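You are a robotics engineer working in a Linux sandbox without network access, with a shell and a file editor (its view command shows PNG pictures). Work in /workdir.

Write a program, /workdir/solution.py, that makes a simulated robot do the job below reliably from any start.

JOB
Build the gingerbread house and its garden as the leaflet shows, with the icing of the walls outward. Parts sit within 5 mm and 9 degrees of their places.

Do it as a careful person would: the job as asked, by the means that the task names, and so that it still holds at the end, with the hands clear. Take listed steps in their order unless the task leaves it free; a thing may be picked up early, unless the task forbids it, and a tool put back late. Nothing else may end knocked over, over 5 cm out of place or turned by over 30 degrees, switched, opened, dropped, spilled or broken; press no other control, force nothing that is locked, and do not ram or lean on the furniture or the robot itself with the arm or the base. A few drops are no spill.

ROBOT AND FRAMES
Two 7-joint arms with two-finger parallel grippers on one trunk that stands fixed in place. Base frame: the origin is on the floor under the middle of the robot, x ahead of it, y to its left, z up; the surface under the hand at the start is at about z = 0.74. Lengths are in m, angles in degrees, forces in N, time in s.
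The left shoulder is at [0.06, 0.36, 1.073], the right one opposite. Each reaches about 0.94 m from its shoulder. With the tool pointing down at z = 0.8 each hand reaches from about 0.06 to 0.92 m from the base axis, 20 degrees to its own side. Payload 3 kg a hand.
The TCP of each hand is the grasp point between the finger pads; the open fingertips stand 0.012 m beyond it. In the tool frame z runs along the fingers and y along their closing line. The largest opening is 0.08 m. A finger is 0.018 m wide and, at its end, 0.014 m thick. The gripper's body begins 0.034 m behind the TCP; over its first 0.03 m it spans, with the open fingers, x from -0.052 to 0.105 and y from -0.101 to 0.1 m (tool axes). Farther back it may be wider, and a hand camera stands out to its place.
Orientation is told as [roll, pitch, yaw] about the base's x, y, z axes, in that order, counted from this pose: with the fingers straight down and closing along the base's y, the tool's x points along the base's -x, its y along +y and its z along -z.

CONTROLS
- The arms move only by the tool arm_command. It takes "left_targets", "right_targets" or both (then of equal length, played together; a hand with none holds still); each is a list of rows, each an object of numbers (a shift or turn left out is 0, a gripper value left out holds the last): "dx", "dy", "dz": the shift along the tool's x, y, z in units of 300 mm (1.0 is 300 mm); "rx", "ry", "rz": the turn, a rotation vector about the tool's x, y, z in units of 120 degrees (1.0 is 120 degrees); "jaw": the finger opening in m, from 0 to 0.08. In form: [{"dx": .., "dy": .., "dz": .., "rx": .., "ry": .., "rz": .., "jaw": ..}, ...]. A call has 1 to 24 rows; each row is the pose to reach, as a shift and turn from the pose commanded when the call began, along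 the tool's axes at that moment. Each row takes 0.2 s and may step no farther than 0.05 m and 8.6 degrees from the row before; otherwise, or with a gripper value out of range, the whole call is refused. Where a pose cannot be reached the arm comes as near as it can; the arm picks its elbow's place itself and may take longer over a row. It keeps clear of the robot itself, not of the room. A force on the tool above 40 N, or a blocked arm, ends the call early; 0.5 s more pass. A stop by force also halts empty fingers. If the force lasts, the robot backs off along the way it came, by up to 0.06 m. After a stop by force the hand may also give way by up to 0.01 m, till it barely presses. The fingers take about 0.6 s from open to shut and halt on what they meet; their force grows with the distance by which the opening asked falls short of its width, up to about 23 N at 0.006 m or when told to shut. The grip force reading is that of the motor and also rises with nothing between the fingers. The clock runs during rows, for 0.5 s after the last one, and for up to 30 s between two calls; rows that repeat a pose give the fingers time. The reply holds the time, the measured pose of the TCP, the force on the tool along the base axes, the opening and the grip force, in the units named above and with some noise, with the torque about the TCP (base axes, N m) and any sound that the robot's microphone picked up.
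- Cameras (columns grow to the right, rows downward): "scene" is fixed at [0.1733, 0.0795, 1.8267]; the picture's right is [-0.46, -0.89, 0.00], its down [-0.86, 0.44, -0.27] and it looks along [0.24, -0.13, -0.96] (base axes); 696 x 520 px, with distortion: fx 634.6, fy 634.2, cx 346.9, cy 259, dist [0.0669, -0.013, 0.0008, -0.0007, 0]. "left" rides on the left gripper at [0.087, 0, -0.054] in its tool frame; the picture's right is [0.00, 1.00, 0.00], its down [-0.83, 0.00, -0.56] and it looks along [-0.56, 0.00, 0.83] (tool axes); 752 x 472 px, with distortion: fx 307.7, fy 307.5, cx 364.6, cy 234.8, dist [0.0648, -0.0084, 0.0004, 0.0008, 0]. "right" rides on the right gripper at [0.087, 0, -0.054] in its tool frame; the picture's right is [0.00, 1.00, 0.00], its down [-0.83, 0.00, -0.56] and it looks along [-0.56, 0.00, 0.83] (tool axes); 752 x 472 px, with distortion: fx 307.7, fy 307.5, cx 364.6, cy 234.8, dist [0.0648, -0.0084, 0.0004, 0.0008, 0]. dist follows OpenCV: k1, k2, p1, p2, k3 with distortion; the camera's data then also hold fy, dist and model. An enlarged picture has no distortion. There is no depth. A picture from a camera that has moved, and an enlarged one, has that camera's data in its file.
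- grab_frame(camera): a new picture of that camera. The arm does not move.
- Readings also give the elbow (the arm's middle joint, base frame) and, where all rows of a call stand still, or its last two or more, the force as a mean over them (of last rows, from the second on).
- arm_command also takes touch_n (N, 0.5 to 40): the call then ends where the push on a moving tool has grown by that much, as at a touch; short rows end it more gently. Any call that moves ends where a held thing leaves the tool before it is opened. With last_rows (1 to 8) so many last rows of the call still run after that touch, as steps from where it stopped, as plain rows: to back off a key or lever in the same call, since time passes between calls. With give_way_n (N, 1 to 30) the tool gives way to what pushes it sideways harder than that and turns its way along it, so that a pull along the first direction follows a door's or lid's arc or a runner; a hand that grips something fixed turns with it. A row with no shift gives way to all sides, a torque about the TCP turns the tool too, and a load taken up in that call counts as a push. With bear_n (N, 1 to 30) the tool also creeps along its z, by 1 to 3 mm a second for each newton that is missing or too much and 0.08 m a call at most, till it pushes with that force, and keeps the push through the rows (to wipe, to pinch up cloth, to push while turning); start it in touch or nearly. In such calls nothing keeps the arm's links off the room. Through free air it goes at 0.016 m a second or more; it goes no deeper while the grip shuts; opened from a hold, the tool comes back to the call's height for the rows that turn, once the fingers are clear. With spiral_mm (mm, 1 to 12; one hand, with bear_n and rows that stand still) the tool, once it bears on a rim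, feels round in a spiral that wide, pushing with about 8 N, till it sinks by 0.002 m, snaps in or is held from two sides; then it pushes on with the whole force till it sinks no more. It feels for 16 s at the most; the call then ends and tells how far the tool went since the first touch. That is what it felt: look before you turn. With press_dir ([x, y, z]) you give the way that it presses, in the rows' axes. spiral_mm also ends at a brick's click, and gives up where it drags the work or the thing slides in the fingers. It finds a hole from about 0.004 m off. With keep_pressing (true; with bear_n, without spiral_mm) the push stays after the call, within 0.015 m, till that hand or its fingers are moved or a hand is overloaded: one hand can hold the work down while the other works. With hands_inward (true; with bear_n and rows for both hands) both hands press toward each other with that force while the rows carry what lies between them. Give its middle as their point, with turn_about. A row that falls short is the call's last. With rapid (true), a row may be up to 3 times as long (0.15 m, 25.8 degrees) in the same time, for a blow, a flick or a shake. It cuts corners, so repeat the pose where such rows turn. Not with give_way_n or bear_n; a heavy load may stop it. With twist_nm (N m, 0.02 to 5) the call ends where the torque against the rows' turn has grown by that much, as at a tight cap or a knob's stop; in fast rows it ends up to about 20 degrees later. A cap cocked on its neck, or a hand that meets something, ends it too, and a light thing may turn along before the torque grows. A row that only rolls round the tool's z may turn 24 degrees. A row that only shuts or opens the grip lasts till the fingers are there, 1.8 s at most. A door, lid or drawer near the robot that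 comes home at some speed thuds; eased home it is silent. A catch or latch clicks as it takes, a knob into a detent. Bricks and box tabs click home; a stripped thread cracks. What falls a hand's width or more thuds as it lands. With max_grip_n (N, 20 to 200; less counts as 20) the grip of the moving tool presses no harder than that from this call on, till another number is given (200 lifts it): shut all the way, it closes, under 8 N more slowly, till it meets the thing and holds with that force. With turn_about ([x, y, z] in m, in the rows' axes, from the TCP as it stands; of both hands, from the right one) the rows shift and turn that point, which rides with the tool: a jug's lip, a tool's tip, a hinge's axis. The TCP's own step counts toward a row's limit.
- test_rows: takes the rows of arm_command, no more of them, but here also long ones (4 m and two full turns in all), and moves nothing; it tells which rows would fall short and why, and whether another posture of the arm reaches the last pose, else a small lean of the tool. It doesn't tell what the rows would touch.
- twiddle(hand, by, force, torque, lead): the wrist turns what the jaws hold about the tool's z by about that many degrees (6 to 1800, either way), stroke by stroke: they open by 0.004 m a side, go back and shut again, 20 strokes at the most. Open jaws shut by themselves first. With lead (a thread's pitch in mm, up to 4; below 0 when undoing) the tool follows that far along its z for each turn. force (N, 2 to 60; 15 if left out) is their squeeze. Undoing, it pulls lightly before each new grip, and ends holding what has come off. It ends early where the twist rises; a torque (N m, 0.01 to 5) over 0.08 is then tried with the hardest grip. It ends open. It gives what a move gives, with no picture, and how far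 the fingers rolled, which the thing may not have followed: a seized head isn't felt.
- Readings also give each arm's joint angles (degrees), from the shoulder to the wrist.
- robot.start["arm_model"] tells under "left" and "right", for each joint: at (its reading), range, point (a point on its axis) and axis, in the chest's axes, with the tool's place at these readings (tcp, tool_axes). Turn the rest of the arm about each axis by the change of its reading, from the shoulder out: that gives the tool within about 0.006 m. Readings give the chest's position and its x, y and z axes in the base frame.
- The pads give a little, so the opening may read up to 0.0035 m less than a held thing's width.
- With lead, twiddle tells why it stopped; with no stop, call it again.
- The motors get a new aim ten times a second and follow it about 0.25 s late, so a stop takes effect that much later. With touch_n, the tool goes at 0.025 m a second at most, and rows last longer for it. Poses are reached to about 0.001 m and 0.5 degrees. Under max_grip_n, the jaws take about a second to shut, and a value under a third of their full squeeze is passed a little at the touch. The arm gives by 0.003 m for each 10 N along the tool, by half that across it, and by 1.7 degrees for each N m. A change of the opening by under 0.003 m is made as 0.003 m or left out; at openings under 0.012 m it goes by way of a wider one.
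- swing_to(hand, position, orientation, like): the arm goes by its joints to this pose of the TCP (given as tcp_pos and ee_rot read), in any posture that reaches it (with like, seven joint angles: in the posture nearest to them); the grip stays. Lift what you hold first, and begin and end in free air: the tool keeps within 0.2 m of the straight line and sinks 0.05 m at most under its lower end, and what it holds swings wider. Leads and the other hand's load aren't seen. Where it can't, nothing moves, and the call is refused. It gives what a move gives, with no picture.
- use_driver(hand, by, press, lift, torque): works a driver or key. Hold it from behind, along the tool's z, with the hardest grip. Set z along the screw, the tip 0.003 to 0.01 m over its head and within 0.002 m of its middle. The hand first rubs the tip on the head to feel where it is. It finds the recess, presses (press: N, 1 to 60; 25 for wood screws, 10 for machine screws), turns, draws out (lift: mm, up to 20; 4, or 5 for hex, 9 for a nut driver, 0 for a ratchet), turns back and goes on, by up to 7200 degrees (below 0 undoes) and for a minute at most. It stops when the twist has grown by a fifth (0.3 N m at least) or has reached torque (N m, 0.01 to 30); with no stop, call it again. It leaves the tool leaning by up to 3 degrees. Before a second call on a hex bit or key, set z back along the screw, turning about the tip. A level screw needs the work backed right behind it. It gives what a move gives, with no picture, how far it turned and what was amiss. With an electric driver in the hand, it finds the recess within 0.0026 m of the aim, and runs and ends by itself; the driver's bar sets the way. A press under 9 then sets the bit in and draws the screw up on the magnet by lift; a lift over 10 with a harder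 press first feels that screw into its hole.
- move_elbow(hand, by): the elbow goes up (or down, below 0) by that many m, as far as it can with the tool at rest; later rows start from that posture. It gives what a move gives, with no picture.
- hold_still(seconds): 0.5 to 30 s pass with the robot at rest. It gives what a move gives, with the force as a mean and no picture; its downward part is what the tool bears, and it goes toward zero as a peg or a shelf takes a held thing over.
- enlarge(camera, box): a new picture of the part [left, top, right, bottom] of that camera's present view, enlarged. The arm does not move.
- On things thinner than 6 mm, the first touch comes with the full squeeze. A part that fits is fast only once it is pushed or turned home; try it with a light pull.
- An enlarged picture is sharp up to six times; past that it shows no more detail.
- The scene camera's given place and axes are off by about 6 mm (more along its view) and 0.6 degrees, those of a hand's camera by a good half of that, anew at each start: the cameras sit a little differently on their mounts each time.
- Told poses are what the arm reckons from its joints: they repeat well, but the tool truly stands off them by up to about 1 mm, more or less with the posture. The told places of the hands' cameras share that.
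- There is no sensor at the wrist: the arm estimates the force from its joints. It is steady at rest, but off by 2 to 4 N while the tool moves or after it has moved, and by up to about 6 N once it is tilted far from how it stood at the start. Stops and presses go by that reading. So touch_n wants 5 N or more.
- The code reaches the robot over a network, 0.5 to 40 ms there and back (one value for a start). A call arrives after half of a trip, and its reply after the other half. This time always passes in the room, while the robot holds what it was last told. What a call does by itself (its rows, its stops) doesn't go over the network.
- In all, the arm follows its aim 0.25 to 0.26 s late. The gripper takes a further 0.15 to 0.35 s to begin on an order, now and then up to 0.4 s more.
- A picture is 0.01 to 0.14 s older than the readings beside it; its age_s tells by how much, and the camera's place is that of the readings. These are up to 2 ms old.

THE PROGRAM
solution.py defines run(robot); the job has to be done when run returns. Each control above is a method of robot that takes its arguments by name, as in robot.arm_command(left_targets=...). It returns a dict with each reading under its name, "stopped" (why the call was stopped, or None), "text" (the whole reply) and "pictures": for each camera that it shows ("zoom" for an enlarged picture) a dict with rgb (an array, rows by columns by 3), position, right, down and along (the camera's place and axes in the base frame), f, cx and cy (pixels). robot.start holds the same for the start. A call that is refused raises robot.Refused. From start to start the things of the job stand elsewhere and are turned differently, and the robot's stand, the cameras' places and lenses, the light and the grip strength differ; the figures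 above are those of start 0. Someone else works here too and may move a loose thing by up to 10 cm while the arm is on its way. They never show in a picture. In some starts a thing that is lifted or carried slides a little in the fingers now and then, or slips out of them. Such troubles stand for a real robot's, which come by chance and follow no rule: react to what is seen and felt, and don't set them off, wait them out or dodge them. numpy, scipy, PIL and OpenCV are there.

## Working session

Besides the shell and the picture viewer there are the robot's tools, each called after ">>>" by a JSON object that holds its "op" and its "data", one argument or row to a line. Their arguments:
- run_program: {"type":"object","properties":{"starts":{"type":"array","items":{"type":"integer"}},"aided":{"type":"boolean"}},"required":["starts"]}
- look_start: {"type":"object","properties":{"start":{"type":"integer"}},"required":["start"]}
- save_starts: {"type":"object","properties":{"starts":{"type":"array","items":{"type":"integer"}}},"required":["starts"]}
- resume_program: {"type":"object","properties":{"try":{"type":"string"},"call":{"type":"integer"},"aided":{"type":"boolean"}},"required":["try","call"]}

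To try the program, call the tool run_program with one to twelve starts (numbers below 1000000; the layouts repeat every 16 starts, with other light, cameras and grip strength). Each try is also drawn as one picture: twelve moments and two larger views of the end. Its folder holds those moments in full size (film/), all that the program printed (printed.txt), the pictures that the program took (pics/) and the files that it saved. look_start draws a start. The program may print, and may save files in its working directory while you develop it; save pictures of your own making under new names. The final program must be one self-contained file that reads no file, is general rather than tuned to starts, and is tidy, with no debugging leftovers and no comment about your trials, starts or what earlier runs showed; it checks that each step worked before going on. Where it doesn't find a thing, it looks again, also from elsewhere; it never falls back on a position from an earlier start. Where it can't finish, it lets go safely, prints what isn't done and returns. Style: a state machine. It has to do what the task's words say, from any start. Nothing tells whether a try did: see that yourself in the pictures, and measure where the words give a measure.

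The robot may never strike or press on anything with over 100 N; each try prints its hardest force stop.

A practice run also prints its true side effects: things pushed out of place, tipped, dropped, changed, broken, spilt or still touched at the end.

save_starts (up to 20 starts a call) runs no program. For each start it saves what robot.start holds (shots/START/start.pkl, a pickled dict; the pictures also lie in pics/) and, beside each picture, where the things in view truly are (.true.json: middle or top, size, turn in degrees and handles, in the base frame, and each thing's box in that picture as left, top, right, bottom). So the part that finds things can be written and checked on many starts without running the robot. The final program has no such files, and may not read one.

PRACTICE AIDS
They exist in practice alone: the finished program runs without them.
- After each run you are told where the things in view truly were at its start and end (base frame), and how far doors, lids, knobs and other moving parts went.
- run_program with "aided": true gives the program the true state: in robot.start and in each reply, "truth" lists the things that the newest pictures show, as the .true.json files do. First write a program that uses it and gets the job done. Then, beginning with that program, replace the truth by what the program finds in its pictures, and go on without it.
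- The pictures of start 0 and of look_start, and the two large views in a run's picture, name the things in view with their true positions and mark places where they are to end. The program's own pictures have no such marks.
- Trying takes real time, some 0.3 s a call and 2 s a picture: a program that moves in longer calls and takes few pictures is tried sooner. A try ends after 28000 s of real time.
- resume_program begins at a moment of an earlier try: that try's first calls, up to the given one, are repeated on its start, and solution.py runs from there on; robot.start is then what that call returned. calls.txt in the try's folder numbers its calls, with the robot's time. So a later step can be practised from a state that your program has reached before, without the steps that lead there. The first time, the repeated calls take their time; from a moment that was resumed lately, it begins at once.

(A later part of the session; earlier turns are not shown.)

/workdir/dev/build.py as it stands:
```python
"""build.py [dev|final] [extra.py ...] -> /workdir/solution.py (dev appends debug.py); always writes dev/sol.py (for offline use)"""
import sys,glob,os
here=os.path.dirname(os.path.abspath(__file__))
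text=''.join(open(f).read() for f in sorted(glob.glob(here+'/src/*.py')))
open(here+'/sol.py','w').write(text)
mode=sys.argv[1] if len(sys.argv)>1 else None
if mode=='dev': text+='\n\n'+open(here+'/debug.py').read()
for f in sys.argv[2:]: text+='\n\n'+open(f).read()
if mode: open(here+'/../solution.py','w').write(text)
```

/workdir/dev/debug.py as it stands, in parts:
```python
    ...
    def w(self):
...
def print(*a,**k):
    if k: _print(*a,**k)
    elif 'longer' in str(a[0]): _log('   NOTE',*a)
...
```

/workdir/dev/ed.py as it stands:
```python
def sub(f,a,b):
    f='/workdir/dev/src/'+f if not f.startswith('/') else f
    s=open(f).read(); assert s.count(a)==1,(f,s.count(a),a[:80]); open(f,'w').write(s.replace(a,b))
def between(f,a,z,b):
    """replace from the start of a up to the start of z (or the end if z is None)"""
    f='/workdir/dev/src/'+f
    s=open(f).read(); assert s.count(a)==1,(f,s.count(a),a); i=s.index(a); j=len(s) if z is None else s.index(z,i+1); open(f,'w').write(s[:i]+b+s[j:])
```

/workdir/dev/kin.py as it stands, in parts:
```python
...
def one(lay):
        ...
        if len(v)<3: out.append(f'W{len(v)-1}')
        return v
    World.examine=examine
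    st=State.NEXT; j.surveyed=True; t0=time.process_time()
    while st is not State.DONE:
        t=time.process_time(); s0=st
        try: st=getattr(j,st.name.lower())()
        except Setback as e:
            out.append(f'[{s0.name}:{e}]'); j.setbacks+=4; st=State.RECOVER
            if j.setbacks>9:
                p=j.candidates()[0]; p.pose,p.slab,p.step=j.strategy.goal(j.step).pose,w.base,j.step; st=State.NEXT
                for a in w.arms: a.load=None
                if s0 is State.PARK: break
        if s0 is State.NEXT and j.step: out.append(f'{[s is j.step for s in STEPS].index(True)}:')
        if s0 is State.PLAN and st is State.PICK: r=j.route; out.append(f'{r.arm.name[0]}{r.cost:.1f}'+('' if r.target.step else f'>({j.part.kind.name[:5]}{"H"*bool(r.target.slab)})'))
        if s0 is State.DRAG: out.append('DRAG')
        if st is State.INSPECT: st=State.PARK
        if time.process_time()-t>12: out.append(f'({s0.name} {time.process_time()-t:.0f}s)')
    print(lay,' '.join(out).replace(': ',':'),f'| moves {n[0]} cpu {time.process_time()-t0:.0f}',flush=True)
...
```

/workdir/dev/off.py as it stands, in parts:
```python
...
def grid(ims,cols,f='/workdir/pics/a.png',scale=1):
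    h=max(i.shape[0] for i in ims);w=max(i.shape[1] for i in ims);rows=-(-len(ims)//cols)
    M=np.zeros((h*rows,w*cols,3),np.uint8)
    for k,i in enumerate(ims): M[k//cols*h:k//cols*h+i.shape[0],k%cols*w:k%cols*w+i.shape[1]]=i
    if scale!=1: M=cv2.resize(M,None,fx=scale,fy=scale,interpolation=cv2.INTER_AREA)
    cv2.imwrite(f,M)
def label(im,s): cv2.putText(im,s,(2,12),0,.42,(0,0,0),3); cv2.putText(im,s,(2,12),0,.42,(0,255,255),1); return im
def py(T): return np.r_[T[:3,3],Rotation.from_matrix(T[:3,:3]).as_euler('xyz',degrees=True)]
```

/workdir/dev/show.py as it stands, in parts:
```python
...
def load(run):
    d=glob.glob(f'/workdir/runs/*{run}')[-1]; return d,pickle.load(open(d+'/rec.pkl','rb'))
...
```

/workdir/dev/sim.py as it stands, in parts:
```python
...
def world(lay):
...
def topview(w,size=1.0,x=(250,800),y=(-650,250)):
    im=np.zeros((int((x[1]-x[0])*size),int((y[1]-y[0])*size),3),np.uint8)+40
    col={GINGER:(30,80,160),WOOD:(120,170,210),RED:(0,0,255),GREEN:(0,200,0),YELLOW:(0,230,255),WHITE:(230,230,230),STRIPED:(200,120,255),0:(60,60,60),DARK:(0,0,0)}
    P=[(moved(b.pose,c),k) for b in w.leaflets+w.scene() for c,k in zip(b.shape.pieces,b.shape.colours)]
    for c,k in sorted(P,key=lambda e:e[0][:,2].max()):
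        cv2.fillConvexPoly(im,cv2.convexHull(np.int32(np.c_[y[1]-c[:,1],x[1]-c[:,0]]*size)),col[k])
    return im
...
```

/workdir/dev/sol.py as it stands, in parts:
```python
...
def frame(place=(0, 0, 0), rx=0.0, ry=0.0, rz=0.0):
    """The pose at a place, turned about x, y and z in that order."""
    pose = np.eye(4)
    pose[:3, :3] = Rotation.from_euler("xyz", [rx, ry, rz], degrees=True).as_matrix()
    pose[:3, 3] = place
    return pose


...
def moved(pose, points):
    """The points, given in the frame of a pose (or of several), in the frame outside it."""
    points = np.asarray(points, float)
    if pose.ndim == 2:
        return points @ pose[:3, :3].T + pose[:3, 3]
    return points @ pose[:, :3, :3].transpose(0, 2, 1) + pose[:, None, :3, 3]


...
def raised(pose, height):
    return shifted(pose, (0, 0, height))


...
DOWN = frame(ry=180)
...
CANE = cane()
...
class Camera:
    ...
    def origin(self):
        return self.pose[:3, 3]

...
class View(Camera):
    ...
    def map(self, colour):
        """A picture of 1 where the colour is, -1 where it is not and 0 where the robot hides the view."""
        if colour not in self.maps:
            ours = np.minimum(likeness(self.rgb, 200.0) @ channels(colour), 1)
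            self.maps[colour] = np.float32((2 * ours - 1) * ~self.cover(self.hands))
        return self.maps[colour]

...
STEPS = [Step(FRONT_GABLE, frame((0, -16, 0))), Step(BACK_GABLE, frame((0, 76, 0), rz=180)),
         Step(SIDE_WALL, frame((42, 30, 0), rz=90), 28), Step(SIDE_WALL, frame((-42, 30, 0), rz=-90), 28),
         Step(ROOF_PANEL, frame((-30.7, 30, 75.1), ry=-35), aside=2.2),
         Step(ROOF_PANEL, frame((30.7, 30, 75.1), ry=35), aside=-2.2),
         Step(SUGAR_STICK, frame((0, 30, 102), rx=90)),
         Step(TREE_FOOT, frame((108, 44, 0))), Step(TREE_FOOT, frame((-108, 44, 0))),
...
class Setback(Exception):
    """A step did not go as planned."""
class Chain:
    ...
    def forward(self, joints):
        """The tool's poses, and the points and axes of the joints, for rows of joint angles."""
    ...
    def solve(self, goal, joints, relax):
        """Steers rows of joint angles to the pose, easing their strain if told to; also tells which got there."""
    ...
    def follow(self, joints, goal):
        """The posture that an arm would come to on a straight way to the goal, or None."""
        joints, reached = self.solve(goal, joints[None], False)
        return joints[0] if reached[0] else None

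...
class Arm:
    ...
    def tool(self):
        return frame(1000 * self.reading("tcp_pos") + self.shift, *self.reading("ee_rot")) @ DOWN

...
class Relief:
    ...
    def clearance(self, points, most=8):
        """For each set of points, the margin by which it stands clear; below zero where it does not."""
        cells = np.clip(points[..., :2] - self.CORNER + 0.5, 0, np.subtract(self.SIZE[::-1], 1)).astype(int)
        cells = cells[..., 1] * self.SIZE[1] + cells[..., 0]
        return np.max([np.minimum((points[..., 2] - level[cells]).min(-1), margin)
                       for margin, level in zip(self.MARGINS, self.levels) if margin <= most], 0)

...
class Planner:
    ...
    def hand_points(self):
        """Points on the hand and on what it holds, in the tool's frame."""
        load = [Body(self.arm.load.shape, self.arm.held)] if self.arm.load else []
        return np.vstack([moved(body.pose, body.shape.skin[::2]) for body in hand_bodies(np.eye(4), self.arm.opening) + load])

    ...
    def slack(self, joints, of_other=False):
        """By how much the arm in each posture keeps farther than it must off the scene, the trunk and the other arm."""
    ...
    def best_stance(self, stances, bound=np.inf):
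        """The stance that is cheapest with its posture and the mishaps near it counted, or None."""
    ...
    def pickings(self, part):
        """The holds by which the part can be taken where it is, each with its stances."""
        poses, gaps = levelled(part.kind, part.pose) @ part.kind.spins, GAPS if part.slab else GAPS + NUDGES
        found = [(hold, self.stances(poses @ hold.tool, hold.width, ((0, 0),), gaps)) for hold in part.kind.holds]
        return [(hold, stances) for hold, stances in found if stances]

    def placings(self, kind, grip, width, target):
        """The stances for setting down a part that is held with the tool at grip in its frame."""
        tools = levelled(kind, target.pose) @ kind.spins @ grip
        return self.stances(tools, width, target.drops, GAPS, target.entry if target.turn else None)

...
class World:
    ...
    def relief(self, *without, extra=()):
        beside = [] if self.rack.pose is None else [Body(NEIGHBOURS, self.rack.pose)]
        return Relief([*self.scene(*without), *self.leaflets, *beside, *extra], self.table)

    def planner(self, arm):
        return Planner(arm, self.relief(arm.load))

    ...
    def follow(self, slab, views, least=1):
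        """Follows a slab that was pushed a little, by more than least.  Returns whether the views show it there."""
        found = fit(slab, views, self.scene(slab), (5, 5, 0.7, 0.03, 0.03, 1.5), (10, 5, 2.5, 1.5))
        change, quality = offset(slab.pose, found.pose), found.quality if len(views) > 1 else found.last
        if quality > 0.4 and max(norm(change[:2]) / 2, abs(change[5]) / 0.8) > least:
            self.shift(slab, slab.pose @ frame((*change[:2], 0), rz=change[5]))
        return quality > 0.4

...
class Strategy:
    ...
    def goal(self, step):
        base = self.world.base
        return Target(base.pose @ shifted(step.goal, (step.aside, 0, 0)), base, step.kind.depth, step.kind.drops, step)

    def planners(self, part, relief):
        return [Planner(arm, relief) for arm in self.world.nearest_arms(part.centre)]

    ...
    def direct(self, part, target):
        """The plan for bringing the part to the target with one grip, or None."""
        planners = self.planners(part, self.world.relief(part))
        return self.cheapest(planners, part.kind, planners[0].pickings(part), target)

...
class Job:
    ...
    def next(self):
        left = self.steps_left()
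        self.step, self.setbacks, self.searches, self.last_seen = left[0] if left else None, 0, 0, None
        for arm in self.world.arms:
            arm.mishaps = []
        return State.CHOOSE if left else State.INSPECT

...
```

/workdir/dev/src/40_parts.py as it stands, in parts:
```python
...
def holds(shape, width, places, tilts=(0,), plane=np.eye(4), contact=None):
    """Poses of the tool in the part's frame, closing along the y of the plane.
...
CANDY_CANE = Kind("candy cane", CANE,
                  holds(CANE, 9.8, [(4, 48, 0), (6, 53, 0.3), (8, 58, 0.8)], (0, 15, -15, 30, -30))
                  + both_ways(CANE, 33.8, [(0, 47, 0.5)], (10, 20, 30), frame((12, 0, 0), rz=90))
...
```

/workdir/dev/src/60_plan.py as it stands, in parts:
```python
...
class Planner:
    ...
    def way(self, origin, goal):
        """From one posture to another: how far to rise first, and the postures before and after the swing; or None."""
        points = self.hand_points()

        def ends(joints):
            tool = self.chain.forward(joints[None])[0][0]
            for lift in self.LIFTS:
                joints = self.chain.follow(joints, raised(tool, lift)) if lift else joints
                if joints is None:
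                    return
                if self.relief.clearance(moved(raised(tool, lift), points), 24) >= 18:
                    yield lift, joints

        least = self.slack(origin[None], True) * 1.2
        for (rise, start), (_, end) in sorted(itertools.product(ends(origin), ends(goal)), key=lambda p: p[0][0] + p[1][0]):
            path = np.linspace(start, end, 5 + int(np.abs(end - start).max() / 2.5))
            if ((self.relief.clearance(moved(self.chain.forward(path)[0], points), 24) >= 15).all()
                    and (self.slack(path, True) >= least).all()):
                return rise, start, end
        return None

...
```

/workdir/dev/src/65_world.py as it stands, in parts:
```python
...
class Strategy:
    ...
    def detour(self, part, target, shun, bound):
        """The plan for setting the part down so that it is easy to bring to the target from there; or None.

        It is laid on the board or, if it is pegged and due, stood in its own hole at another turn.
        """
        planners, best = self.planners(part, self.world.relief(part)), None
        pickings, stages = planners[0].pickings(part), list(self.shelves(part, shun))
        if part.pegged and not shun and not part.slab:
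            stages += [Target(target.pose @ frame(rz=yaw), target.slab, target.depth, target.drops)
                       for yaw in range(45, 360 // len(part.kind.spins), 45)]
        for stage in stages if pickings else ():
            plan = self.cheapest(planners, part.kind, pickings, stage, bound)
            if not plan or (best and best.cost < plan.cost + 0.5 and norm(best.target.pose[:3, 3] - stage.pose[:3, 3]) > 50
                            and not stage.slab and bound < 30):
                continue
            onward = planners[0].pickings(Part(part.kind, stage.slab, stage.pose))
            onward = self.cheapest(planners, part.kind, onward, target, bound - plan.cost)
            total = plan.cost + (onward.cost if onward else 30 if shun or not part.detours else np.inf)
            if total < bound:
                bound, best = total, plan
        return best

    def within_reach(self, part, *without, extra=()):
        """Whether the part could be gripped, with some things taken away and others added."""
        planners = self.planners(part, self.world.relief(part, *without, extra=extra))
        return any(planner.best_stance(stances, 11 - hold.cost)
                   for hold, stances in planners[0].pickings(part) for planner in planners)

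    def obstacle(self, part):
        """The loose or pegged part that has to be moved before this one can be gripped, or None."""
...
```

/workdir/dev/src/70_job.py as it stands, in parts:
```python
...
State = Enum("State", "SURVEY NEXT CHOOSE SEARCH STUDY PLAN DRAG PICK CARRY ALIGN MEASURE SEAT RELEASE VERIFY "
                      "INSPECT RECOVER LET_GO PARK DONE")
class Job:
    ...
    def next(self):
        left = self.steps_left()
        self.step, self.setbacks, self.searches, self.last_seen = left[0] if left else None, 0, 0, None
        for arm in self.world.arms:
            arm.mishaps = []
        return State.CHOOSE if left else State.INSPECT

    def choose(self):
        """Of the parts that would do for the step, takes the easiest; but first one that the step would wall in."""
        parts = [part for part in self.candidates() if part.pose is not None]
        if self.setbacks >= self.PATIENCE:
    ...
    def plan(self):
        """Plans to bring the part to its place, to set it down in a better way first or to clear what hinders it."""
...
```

```bash
cd /workdir/dev; cat off.py; cat > t10.py <<'E'
from sim import *
import sys
def upto(lay,n):
    j=world(lay); w=j.world
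    FIX={7:frame((583.85,-504.23,756.4),15.43,13.39,65.44),14:frame((574.8,-481.21,756.25),14.46,1.8,83.73)}
    for p in w.parts:
        if p.pose is None: p.pose=FIX[lay]
    for st in STEPS[:n]:
        p=next(p for p in w.parts if p.kind is st.kind and p.step is None); p.pose,p.slab,p.step=j.strategy.goal(st).pose,w.base,st
    return j
if __name__=='__main__':
  for lay in map(int,sys.argv[2:]):
    n=int(sys.argv[1]); j=upto(lay,n); w=j.world; S=j.strategy; st=STEPS[n]; g=S.goal(st)
    print(lay,'base',py(w.base.pose),'goal',py(g.pose))
    for part in [p for p in w.parts if p.kind is st.kind and p.step is None]:
        pl=S.planners(part,w.relief(part)); print(' part',py(part.pose))
        pk=dict((id(h),s) for h,s in pl[0].pickings(part))
        for h in part.kind.holds:
            pc=pl[0].placings(part.kind,h.tool,h.width,g)
            f=lambda s:[ (lambda b: None if b is None else round(float(b.cost),1))(P.best_stance(s)) for P in pl] if s else '-'
            print('   ',py(h.tool@DOWN),h.width,'pick',f(pk.get(id(h))),'place',f(pc))
        break
E
OMP_NUM_THREADS=1 python t10.py 12 11 | cut -c1-150; OMP_NUM_THREADS=1 python - <<'E'
from t10 import *
grid([label(topview(upto(l,12).world,1,(250,850),(-620,250)),str(l)) for l in (11,5)],2)
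E
```

```text
"""offline helpers"""
import pickle,time,sys,os
from sol import *
np.set_printoptions(precision=2,suppress=True,linewidth=170)
def campose(p):
    T=np.eye(4); T[:3,:3]=Rotation.from_matrix(np.array([p['right'],p['down'],p['along']]).T).as_matrix(); T[:3,3]=np.array(p['position'])*1000; return T
def toolpose(rep,h): return frame(np.array(rep[h+'_tcp_pos'])*1000,*rep[h+'_ee_rot'])@DOWN
def handbodies(T,w): return [Body(PALM,T),Body(FINGER,T@frame((0,w/2,0))),Body(FINGER,T@HALF_TURN@frame((0,w/2,0)))]
def mkview(e,corr=None,gain=1):
    T=campose(e['p']); T=T if corr is None else corr(e['h'],T)
    return View(e['p'],T,handbodies(toolpose(e['rep'],e['h']),e['rep'][e['h']+'_grip_width']*1000),gain)
def draw(view,bodies,scene=None,zoom=1,crop=None,edges=False,size=None):
    im=np.clip(view.rgb,0,255).astype(np.uint8)[...,::-1].copy(); o=np.zeros(2)
    if crop is not None:
        c,ins=view.project(crop.centre[None]); r=1.35*crop.shape.radius*view.focus[0]/norm(crop.centre-view.origin)+6
        if size: zoom=size/(2*r)
        o=c[0]-r; n=size or int(2*r*zoom)
        im=cv2.warpAffine(im,np.array([[zoom,0,-o[0]*zoom],[0,zoom,-o[1]*zoom]],float),(n,n),flags=cv2.INTER_CUBIC)
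    elif zoom!=1: im=cv2.warpAffine(im,np.array([[zoom,0,0],[0,zoom,0]],float),(int(im.shape[1]*zoom),int(im.shape[0]*zoom)),flags=cv2.INTER_CUBIC)
    for b in bodies:
        sc=[x for x in (scene if scene is not None else bodies) if x is not b and x.shape is not b.shape or norm(x.centre-b.centre)>12]
        pts=view.outline(b,sc)[1]
        for u in view.project(pts)[0]: cv2.circle(im,tuple(((u-o)*zoom*8).astype(int)),6,(255,255,0),-1,cv2.LINE_AA,3)
        if edges and (e:=view.edges(b,sc,2)):
            for u in view.project(e.seen)[0]: cv2.circle(im,tuple(((u-o)*zoom*8).astype(int)),6,(255,0,255),-1,cv2.LINE_AA,3)
    return im
def grid(ims,cols,f='/workdir/pics/a.png',scale=1):
    h=max(i.shape[0] for i in ims);w=max(i.shape[1] for i in ims);rows=-(-len(ims)//cols)
    M=np.zeros((h*rows,w*cols,3),np.uint8)
    for k,i in enumerate(ims): M[k//cols*h:k//cols*h+i.shape[0],k%cols*w:k%cols*w+i.shape[1]]=i
    if scale!=1: M=cv2.resize(M,None,fx=scale,fy=scale,interpolation=cv2.INTER_AREA)
    cv2.imwrite(f,M)
def label(im,s): cv2.putText(im,s,(2,12),0,.42,(0,0,0),3); cv2.putText(im,s,(2,12),0,.42,(0,255,255),1); return im
def py(T): return np.r_[T[:3,3],Rotation.from_matrix(T[:3,:3]).as_euler('xyz',degrees=True)]
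11 base [567.14 -52.63 759.91   0.01  -0.02  91.15] goal [ 620.38 -113.57  759.88   -0.01    0.02  -88.85]
 part [ 475.74 -291.83  758.63   -0.78    2.98  -91.83]
    [ 4.  0. 48.  0. -0.  0.] 9.8 pick [0.9, 0.9] place -
    [   4.    0.   48.    0.    0. -180.] 9.8 pick [0.5, 2.7] place -
    [ 4.  0. 48.  0. 15.  0.] 9.8 pick [0.8, None] place -
    [  4.   0.  48.  -0. -15. 180.] 9.8 pick [0.8, None] place -
    [  4.   0.  48.   0. -15.   0.] 9.8 pick [2.8, 0.7] place -
    [  4.   0.  48.   0.  15. 180.] 9.8 pick [0.4, 2.3] place -
    [ 4.  0. 48.  0. 30.  0.] 9.8 pick [1.0, None] place -
    [  4.   0.  48.  -0. -30. 180.] 9.8 pick - place -
    [  4.   0.  48.   0. -30.   0.] 9.8 pick [3.1, 0.9] place -
    [  4.   0.  48.   0.  30. 180.] 9.8 pick [0.6, 2.6] place -
    [ 6.  0. 53.  0. -0.  0.] 9.8 pick [0.8, 0.9] place -
    [   6.    0.   53.    0.    0. -180.] 9.8 pick [0.5, 2.7] place -
    [ 6.  0. 53.  0. 15.  0.] 9.8 pick [0.8, None] place -
    [  6.   0.  53.  -0. -15. 180.] 9.8 pick [0.8, None] place -
    [  6.   0.  53.   0. -15.   0.] 9.8 pick [2.8, 0.7] place -
    [  6.   0.  53.   0.  15. 180.] 9.8 pick [0.4, 2.3] place -
    [ 6.  0. 53.  0. 30.  0.] 9.8 pick [1.0, None] place -
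    [  6.   0.  53.  -0. -30. 180.] 9.8 pick - place -
    [  6.   0.  53.   0. -30.   0.] 9.8 pick [3.4, 0.9] place -
    [  6.   0.  53.   0.  30. 180.] 9.8 pick [0.6, None] place -
    [ 8.  0. 58.  0. -0.  0.] 9.8 pick [0.8, 0.9] place [6.2, 5.7]
    [   8.    0.   58.    0.    0. -180.] 9.8 pick [0.5, None] place [5.5, None]
    [ 8.  0. 58.  0. 15.  0.] 9.8 pick [0.8, None] place -
    [  8.   0.  58.  -0. -15. 180.] 9.8 pick [0.8, None] place -
    [  8.   0.  58.   0. -15.   0.] 9.8 pick [2.8, 0.7] place -
    [  8.   0.  58.   0.  15. 180.] 9.8 pick [0.4, 2.3] place -
    [ 8.  0. 58.  0. 30.  0.] 9.8 pick [1.0, None] place -
    [  8.   0.  58.  -0. -30. 180.] 9.8 pick - place -
    [  8.   0.  58.   0. -30.   0.] 9.8 pick [3.4, 0.9] place -
    [  8.   0.  58.   0.  30. 180.] 9.8 pick [0.6, None] place -
    [12.  0. 47.  0. 10. 90.] 33.8 pick [0.3, None] place -
    [ 12.   0.  47.   0. -10. -90.] 33.8 pick [0.8, None] place -
    [12.  0. 47.  0. 20. 90.] 33.8 pick [0.4, None] place -
    [ 12.   0.  47.   0. -20. -90.] 33.8 pick [0.8, None] place -
    [12.  0. 47. -0. 30. 90.] 33.8 pick [0.5, None] place -
    [ 12.   0.  47.   0. -30. -90.] 33.8 pick [1.0, None] place -
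    [ 12.   0.  47.   0. -10.  90.] 33.8 pick [1.0, 1.0] place -
    [ 12.   0.  47.   0.  10. -90.] 33.8 pick [1.9, 1.0] place -
    [ 12.   0.  47.   0. -20.  90.] 33.8 pick [None, 1.1] place -
    [ 12.   0.  47.   0.  20. -90.] 33.8 pick [None, 1.0] place -
    [ 12.   0.  47.   0. -30.  90.] 33.8 pick [2.4, 1.4] place -
    [ 12.   0.  47.   0.  30. -90.] 33.8 pick [None, 1.2] place -
    [12.   8.5 44.   0.  45.  90. ] 33.8 pick [1.0, None] place [None, None]
    [ 12.    8.5  44.    0.  -45.  -90. ] 33.8 pick [1.4, None] place [None, None]
    [ 12.    8.5  44.  -90.   90.    0. ] 33.8 pick - place -
    [ 12.    8.5  44.  -90.  -90.    0. ] 33.8 pick - place -
    [12.  11.5 45.   0.  45.  90. ] 33.8 pick [1.0, None] place [None, None]
    [ 12.   11.5  45.    0.  -45.  -90. ] 33.8 pick [1.4, None] place [None, None]
    [ 12.   11.5  45.  -90.   90.    0. ] 33.8 pick - place -
    [ 12.   11.5  45.  -90.  -90.    0. ] 33.8 pick - place -
    [ 12.   -8.5  44.   -0.  -45.   90. ] 33.8 pick [5.0, None] place -
    [ 12.   -8.5  44.    0.   45.  -90. ] 33.8 pick [None, 1.7] place -
    [ 12.   -8.5  44.   90.  -90.    0. ] 33.8 pick - place -
    [12.  -8.5 44.  90.  90.   0. ] 33.8 pick - place -
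    [ 12.  -11.5  45.   -0.  -45.   90. ] 33.8 pick [5.0, None] place -
    [ 12.  -11.5  45.    0.   45.  -90. ] 33.8 pick [None, 1.7] place -
    [ 12.  -11.5  45.   90.  -90.    0. ] 33.8 pick - place -
    [ 12.  -11.5  45.   90.   90.    0. ] 33.8 pick - place -<sys>:0: UserWarning: Gimbal lock detected. Setting third angle to zero since it is not possible to uniquely determine all angles.
```

```bash
cd /workdir/dev; python - <<'E'
from ed import *
sub('40_parts.py',"holds(CANE, 9.8, [(4, 48, 0), (6, 53, 0.3), (8, 58, 0.8)], (0, 15, -15, 30, -30))","holds(CANE, 9.8, [(4, 48, 0), (8, 54, 0.1), (12, 55, 0.3), (17, 54, 0.5), (12, 60, 0.9)], (0, 15, -15, 30, -30))")
E
python build.py; cat > t11.py <<'E'
from t10 import *
from multiprocessing import Pool
import warnings; warnings.filterwarnings('ignore')
def one(lay):
    out=[]
    for n in map(int,sys.argv[1:]):
        j=upto(lay,n); w=j.world; S=j.strategy; st=STEPS[n]; g=S.goal(st)
        for part in [p for p in w.parts if p.kind is st.kind and p.step is None]:
            t=time.process_time(); r=S.direct(part,g)
            out.append(f'{n}:-' if not r else f'{n}:{r.arm.name[0]}{r.cost:.1f} {py(r.hold.tool@DOWN)[[0,2,4]].round().astype(int).tolist()} w{r.hold.width:.0f} {time.process_time()-t:.0f}s')
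    print(lay,' | '.join(out),flush=True)
if __name__=='__main__':
    with Pool(2) as P: P.map(one,range(16),1)
E
OMP_NUM_THREADS=1 timeout 550 python t11.py 12 13
```

```text
0 12:r2.5 [17, 54, 15] w10 1s | 12:r2.3 [17, 54, 15] w10 1s | 13:r2.3 [17, 54, 0] w10 1s
1 12:r3.3 [17, 54, 15] w10 1s | 12:r3.4 [17, 54, 15] w10 0s | 13:r3.9 [17, 54, -15] w10 1s
2 12:r2.0 [17, 54, 15] w10 1s | 12:r1.9 [17, 54, 15] w10 1s | 13:r1.8 [17, 54, 0] w10 1s
3 12:r3.0 [17, 54, 15] w10 1s | 12:r2.8 [17, 54, 15] w10 1s | 13:r2.9 [17, 54, 0] w10 1s
4 12:r3.1 [17, 54, 15] w10 0s | 12:r3.1 [17, 54, 15] w10 1s | 13:r3.0 [17, 54, 0] w10 1s
5 12:r2.5 [17, 54, 0] w10 0s | 12:r3.1 [17, 54, 15] w10 1s | 13:r3.2 [17, 54, 0] w10 1s
6 12:r2.1 [17, 54, 15] w10 0s | 12:r1.9 [17, 54, 0] w10 0s | 13:r1.8 [17, 54, 0] w10 1s
7 12:r3.1 [17, 54, 15] w10 1s | 12:r2.4 [17, 54, 15] w10 1s | 13:r3.0 [17, 54, 0] w10 1s
8 12:r1.6 [17, 54, 0] w10 0s | 12:r1.7 [17, 54, 0] w10 0s | 13:r2.0 [17, 54, 0] w10 1s
9 12:r3.2 [17, 54, 0] w10 1s | 12:r4.2 [17, 54, 15] w10 1s | 13:r3.5 [17, 54, 15] w10 1s
10 12:r2.4 [17, 54, 15] w10 0s | 12:r2.4 [17, 54, 15] w10 0s | 13:r2.2 [17, 54, 0] w10 1s
11 12:r1.7 [17, 54, 0] w10 0s | 12:r1.7 [17, 54, 0] w10 0s | 13:r1.9 [12, 55, 0] w10 1s
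12 12:r2.0 [17, 54, 15] w10 0s | 12:r1.9 [17, 54, 15] w10 1s | 13:r1.6 [17, 54, 0] w10 1s
13 12:r2.3 [17, 54, 15] w10 0s | 12:r2.4 [17, 54, 0] w10 0s | 13:r1.9 [17, 54, 0] w10 1s
14 12:r4.3 [17, 54, 30] w10 0s | 12:r2.4 [17, 54, 15] w10 1s | 13:r3.0 [17, 54, 0] w10 1s
15 12:r2.5 [17, 54, 15] w10 1s | 12:r2.6 [17, 54, 15] w10 1s | 13:r2.4 [17, 54, 0] w10 1s
```

View /workdir/pics/a.png

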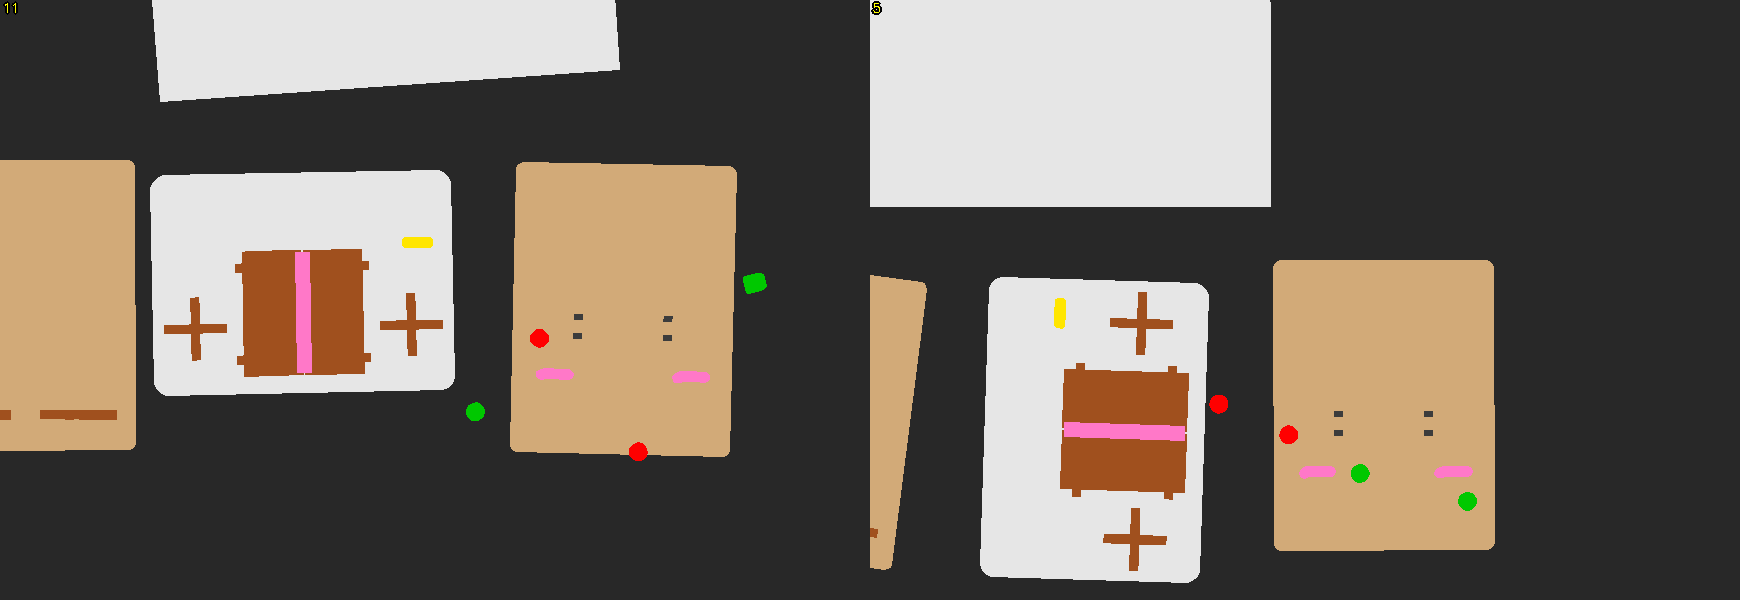

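```bash
cd /workdir/dev; python - <<'E'
from ed import *
sub('70_job.py',"""            return State.CHOOSE
        self.part = strategy.obstacle(part) or part
""","""            return State.CHOOSE
        if strategy.within_reach(part):
            raise Setback("no grip would bring the part to its place")
        self.part = strategy.obstacle(part) or part
""")
sub('65_world.py',"total = plan.cost + (onward.cost if onward else 30 if shun or not part.detours else np.inf)",
 "total = plan.cost + (onward.cost if onward else 30 if shun or not (part.detours or part.slab) else np.inf)")
sub('/workdir/dev/kin.py',"out.append(f'[{s0.name}:{e}]');","out.append(f'[{s0.name}:{e}]'); pickle.dump((rig.readings,[(p.pose,p.step is not None) for p in w.parts],[(a.load is not None and w.parts.index(a.load),a.held) for a in w.arms],j.stance and tuple(j.stance)),open(f'/tmp/stuck{lay}_{len(out)}.pkl','wb'));")
sub('/workdir/dev/kin.py',"        if st is State.INSPECT: st=State.PARK","        if st is State.INSPECT or (s0 is State.NEXT and j.step is STEPS[int(os.environ.get('UPTO',0))-20 or 19] and 'UPTO' in os.environ): st=State.PARK")
E
python build.py; UPTO=7 OMP_NUM_THREADS=1 timeout 500 python kin.py 5 8; ls /tmp/stuck*
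```

```text
8 0:l0.6 1:l0.8 2:l0.8 3:l0.4 4:r1.6 5:r2.4 6:r6.4 7: | moves 104 cpu 29
5 0:l1.0 1:r7.6>(lolli) l0.9 2:l1.2 3:l1.4 4:r1.2 5:r1.5 6:DRAG r7.2 [CARRY:no free way for the right arm] [CARRY:no free way for the right arm] [CARRY:no free way for the right arm] 7:[PARK:no free way for the right arm] l2.2 8:l2.1 9:l2.2 10:l2.1 11:r4.9>(lolli) r6.7 12:r2.4 13:r3.3 14:r6.3 15:r6.3 16:r5.0 17:r6.7 18:r3.3 19:l7.8 | moves 364 cpu 125
/tmp/stuck5_17.pkl
/tmp/stuck5_18.pkl
/tmp/stuck5_19.pkl
/tmp/stuck5_21.pkl
```

```bash
cd /workdir/dev; cat > t12.py <<'E'
from t10 import *
import warnings; warnings.filterwarnings('ignore')
lay=int(sys.argv[1].split('stuck')[1].split('_')[0])
R,parts,loads,stance=pickle.load(open(sys.argv[1],'rb')); j=world(lay); w=j.world; w.rig.readings=R
for p,(pose,_) in zip(w.parts,parts): p.pose=pose
for a,(i,h) in zip(w.arms,loads): a.load=w.parts[i] if i is not False else None; a.held=h
for a in w.arms: print(a.name,py(a.tool@DOWN),a.joints,a.load and a.load.kind.name)
a=next(a for a in w.arms if a.load); P=w.planner(a); pts=P.hand_points()
def show(q):
    tool=a.chain.forward(q[None])[0][0]; print('slack',P.slack(q[None],True),a.chain.low,a.chain.high)
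    for lift in P.LIFTS:
        q2=a.chain.follow(q,raised(tool,lift)) if lift else q
        if q2 is None: print(lift,'none',a.chain.solve(raised(tool,lift),q[None],False)); break
        q=q2; print(lift,q,P.relief.clearance(moved(raised(tool,lift),pts),24),P.slack(q[None],True))
show(a.joints); print('stance',py(stance[1]@DOWN)); show(stance[4])
E
OMP_NUM_THREADS=1 python t12.py /tmp/stuck5_17.pkl
```

```text
left [ 350.  540. 1120.   -0.    0.   20.] [-22.86 -39.81  -7.5  147.71  -5.04  71.93  -7.07] None
right [242.64 -68.27 779.49  -0.     0.07 149.42] [ 23.67  14.92  22.93 160.58 -46.19   8.1  -57.61] sugar stick
slack [[0. 0. 0. 0.]] [-164.  -99. -164.    6. -164.  -33. -209.] [164.  99. 164. 174. 164. 179. 119.]
0 [ 23.67  14.92  22.93 160.58 -46.19   8.1  -57.61] 7.377242117360765 [[0. 0. 0. 0.]]
35 [  7.66   5.73  44.81 164.81 -20.47  11.84 -77.03] 24.0 [[0. 0. 0. 0.]]
70 [   3.04   -8.38   60.67  165.55   21.67   19.89 -106.46] 24.0 [[ 0.  0. -4.  0.]]
110 [  11.02  -20.54   54.56  164.58   32.57   31.9  -114.1 ] 24.0 [[  0.     0.   -11.41   0.  ]]
160 [  15.1   -31.75   48.55  162.75   33.89   44.83 -115.88] 24.0 [[  0.    -2.74 -12.95   0.  ]]
220 [  16.66  -40.72   42.62  158.88   31.41   57.69 -115.94] 24.0 [[  0.    -3.18 -13.     0.  ]]
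290 [  16.51  -46.29   37.    152.18   27.49   69.99 -115.48] 24.0 [[  0.    -2.43 -12.61   0.  ]]
stance [419.46  15.64 868.49  -0.    -0.01  88.19]
slack [[0. 0. 0. 0.]] [-164.  -99. -164.    6. -164.  -33. -209.] [164.  99. 164. 174. 164. 179. 119.]
0 [ 27.31  14.73  18.35 133.5   -8.49  32.78 -35.95] 2.0 [[0. 0. 0. 0.]]
35 [ 26.32  10.17  19.73 133.16  -5.63  37.38 -37.96] 24.0 [[0. 0. 0. 0.]]
70 [ 25.73   6.    20.53 132.23  -3.12  42.19 -39.72] 24.0 [[0. 0. 0. 0.]]
110 [ 25.36   1.8   20.94 130.45  -0.86  47.87 -41.33] 24.0 [[0. 0. 0. 0.]]
160 [ 25.11  -2.47  20.97 127.2    1.09  55.11 -42.75] 24.0 [[0. 0. 0. 0.]]
220 [ 24.92  -6.07  20.67 121.86   2.39  63.83 -43.76] 24.0 [[0. 0. 0. 0.]]
290 [ 24.7   -8.12  20.26 113.65   2.92  73.99 -44.23] 24.0 [[0. 0. 0. 0.]]
```

```bash
cd /workdir/dev; python - <<'E'
from ed import *
sub('60_plan.py',"""        least = self.slack(origin[None], True) * 1.2
        for (rise, start), (_, end) in sorted(itertools.product(ends(origin), ends(goal)), key=lambda p: p[0][0] + p[1][0]):
            path = np.linspace(start, end, 5 + int(np.abs(end - start).max() / 2.5))
            if ((self.relief.clearance(moved(self.chain.forward(path)[0], points), 24) >= 15).all()
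                    and (self.slack(path, True) >= least).all()):
                return rise, start, end
""","""        tight = self.slack(origin[None], True)
        for (rise, start), (_, end) in sorted(itertools.product(ends(origin), ends(goal)), key=lambda p: p[0][0] + p[1][0]):
            path = np.linspace(start, end, 5 + int(np.abs(end - start).max() / 2.5))
            if (self.relief.clearance(moved(self.chain.forward(path)[0], points), 24) >= 15).all():
                slack = self.slack(path, True)
                if (slack >= 1.2 * np.minimum(tight, np.maximum(slack[0], -20) * (0, 1, 1, 0))).all():
                    return rise, start, end
""")
sub('/workdir/dev/kin.py',"        if st is State.INSPECT or (s0 is State.NEXT and j.step is STEPS[int(os.environ.get('UPTO',0))-20 or 19] and 'UPTO' in os.environ): st=State.PARK","        if st is State.INSPECT: st=State.PARK")
E
python build.py dev; python build.py; cat sum.py; (OMP_NUM_THREADS=1 nohup python kin.py > kin.out 2>&1 &)
```

```text
"""sum.py RUNGLOB : one line per step, with what went wrong"""
import sys,glob,re
verbose='-v' in sys.argv
for d in sorted(glob.glob('/workdir/runs/'+sys.argv[1]+'*')):
    print('==',d.split('/')[-1]); line='';cur=None;bad=False;state=''
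    def flush():
        if line and (bad or verbose): print(line)
    for l in open(d+'/log.txt'):
        l=l.rstrip(); m=re.match(r'(-?\d+) ([A-Z_]+) call (\d+)',l)
        if m:
            state=m[2]
            if m[1]!=cur: flush(); cur=m[1]; line=f'{cur}@{m[3]}:'; bad=False
            if state in('SEARCH','LET_GO','DRAG','MEASURE'): line+=f' {state}@{m[3]}'; bad=bad or state!='MEASURE' or cur not in('11','12','13')
        elif l.startswith('END') or l.startswith('Traceback') or not l.startswith(' '): flush(); line=''; print(l)
        elif 'SETBACK' in l: line+=f' [{state[:4]}: {l.strip()[8:110].replace("the part ","")}]'; bad=True
        elif 'REFUSED' in l: line+=f' REF{l.split()[1]}'; bad=True
        elif 'SOUND' in l: line+=' '+l.strip()[:90]; bad=True
        elif 'STOP' in l: line+=f' stop({state[:2]}{l.split()[1]}{"" if "as much as was asked" in l else " "+" ".join(l.split()[2:])[:90]})'; bad=bad or state!='SEAT' or "as much as was asked" not in l
        elif m:=re.search(r'(left|right) cost ([\d.]+) w ([\d.]+)',l): line+=f' {m[1][0]}{m[2]}'; bad=bad or float(m[2])>9
        elif m:=re.search(r'cost ([\d.]+) gap ([\d.]+) drop ([\d.]+) height ([\d.]+)',l): line+=f' c{m[1]}/g{m[2]}/d{m[3]}'*verbose
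        elif m:=re.search(r'#(\d+) (approach|refine|fit_part) .* q=([\d.]+)',l):
            if float(m[3])<0.5: line+=f' #{m[1]}{m[2][:4]}={m[3]}'; bad=bad or cur!='-1'
        elif 'placed' in l: line+=' '+re.sub(r'\s+',' ',l[9:]).replace(' short ','s')
        elif l.startswith('   held'): line+=re.sub(r'\s+',' ',l[8:])
        elif 'cpu' in l and float(l.split()[-1])>25 and cur!='-1': line+=' cpu'+l.split()[-1]; bad=True
        elif 'NOTE' in l: line+=' '+l.strip()[5:]; bad=True
    flush()
```

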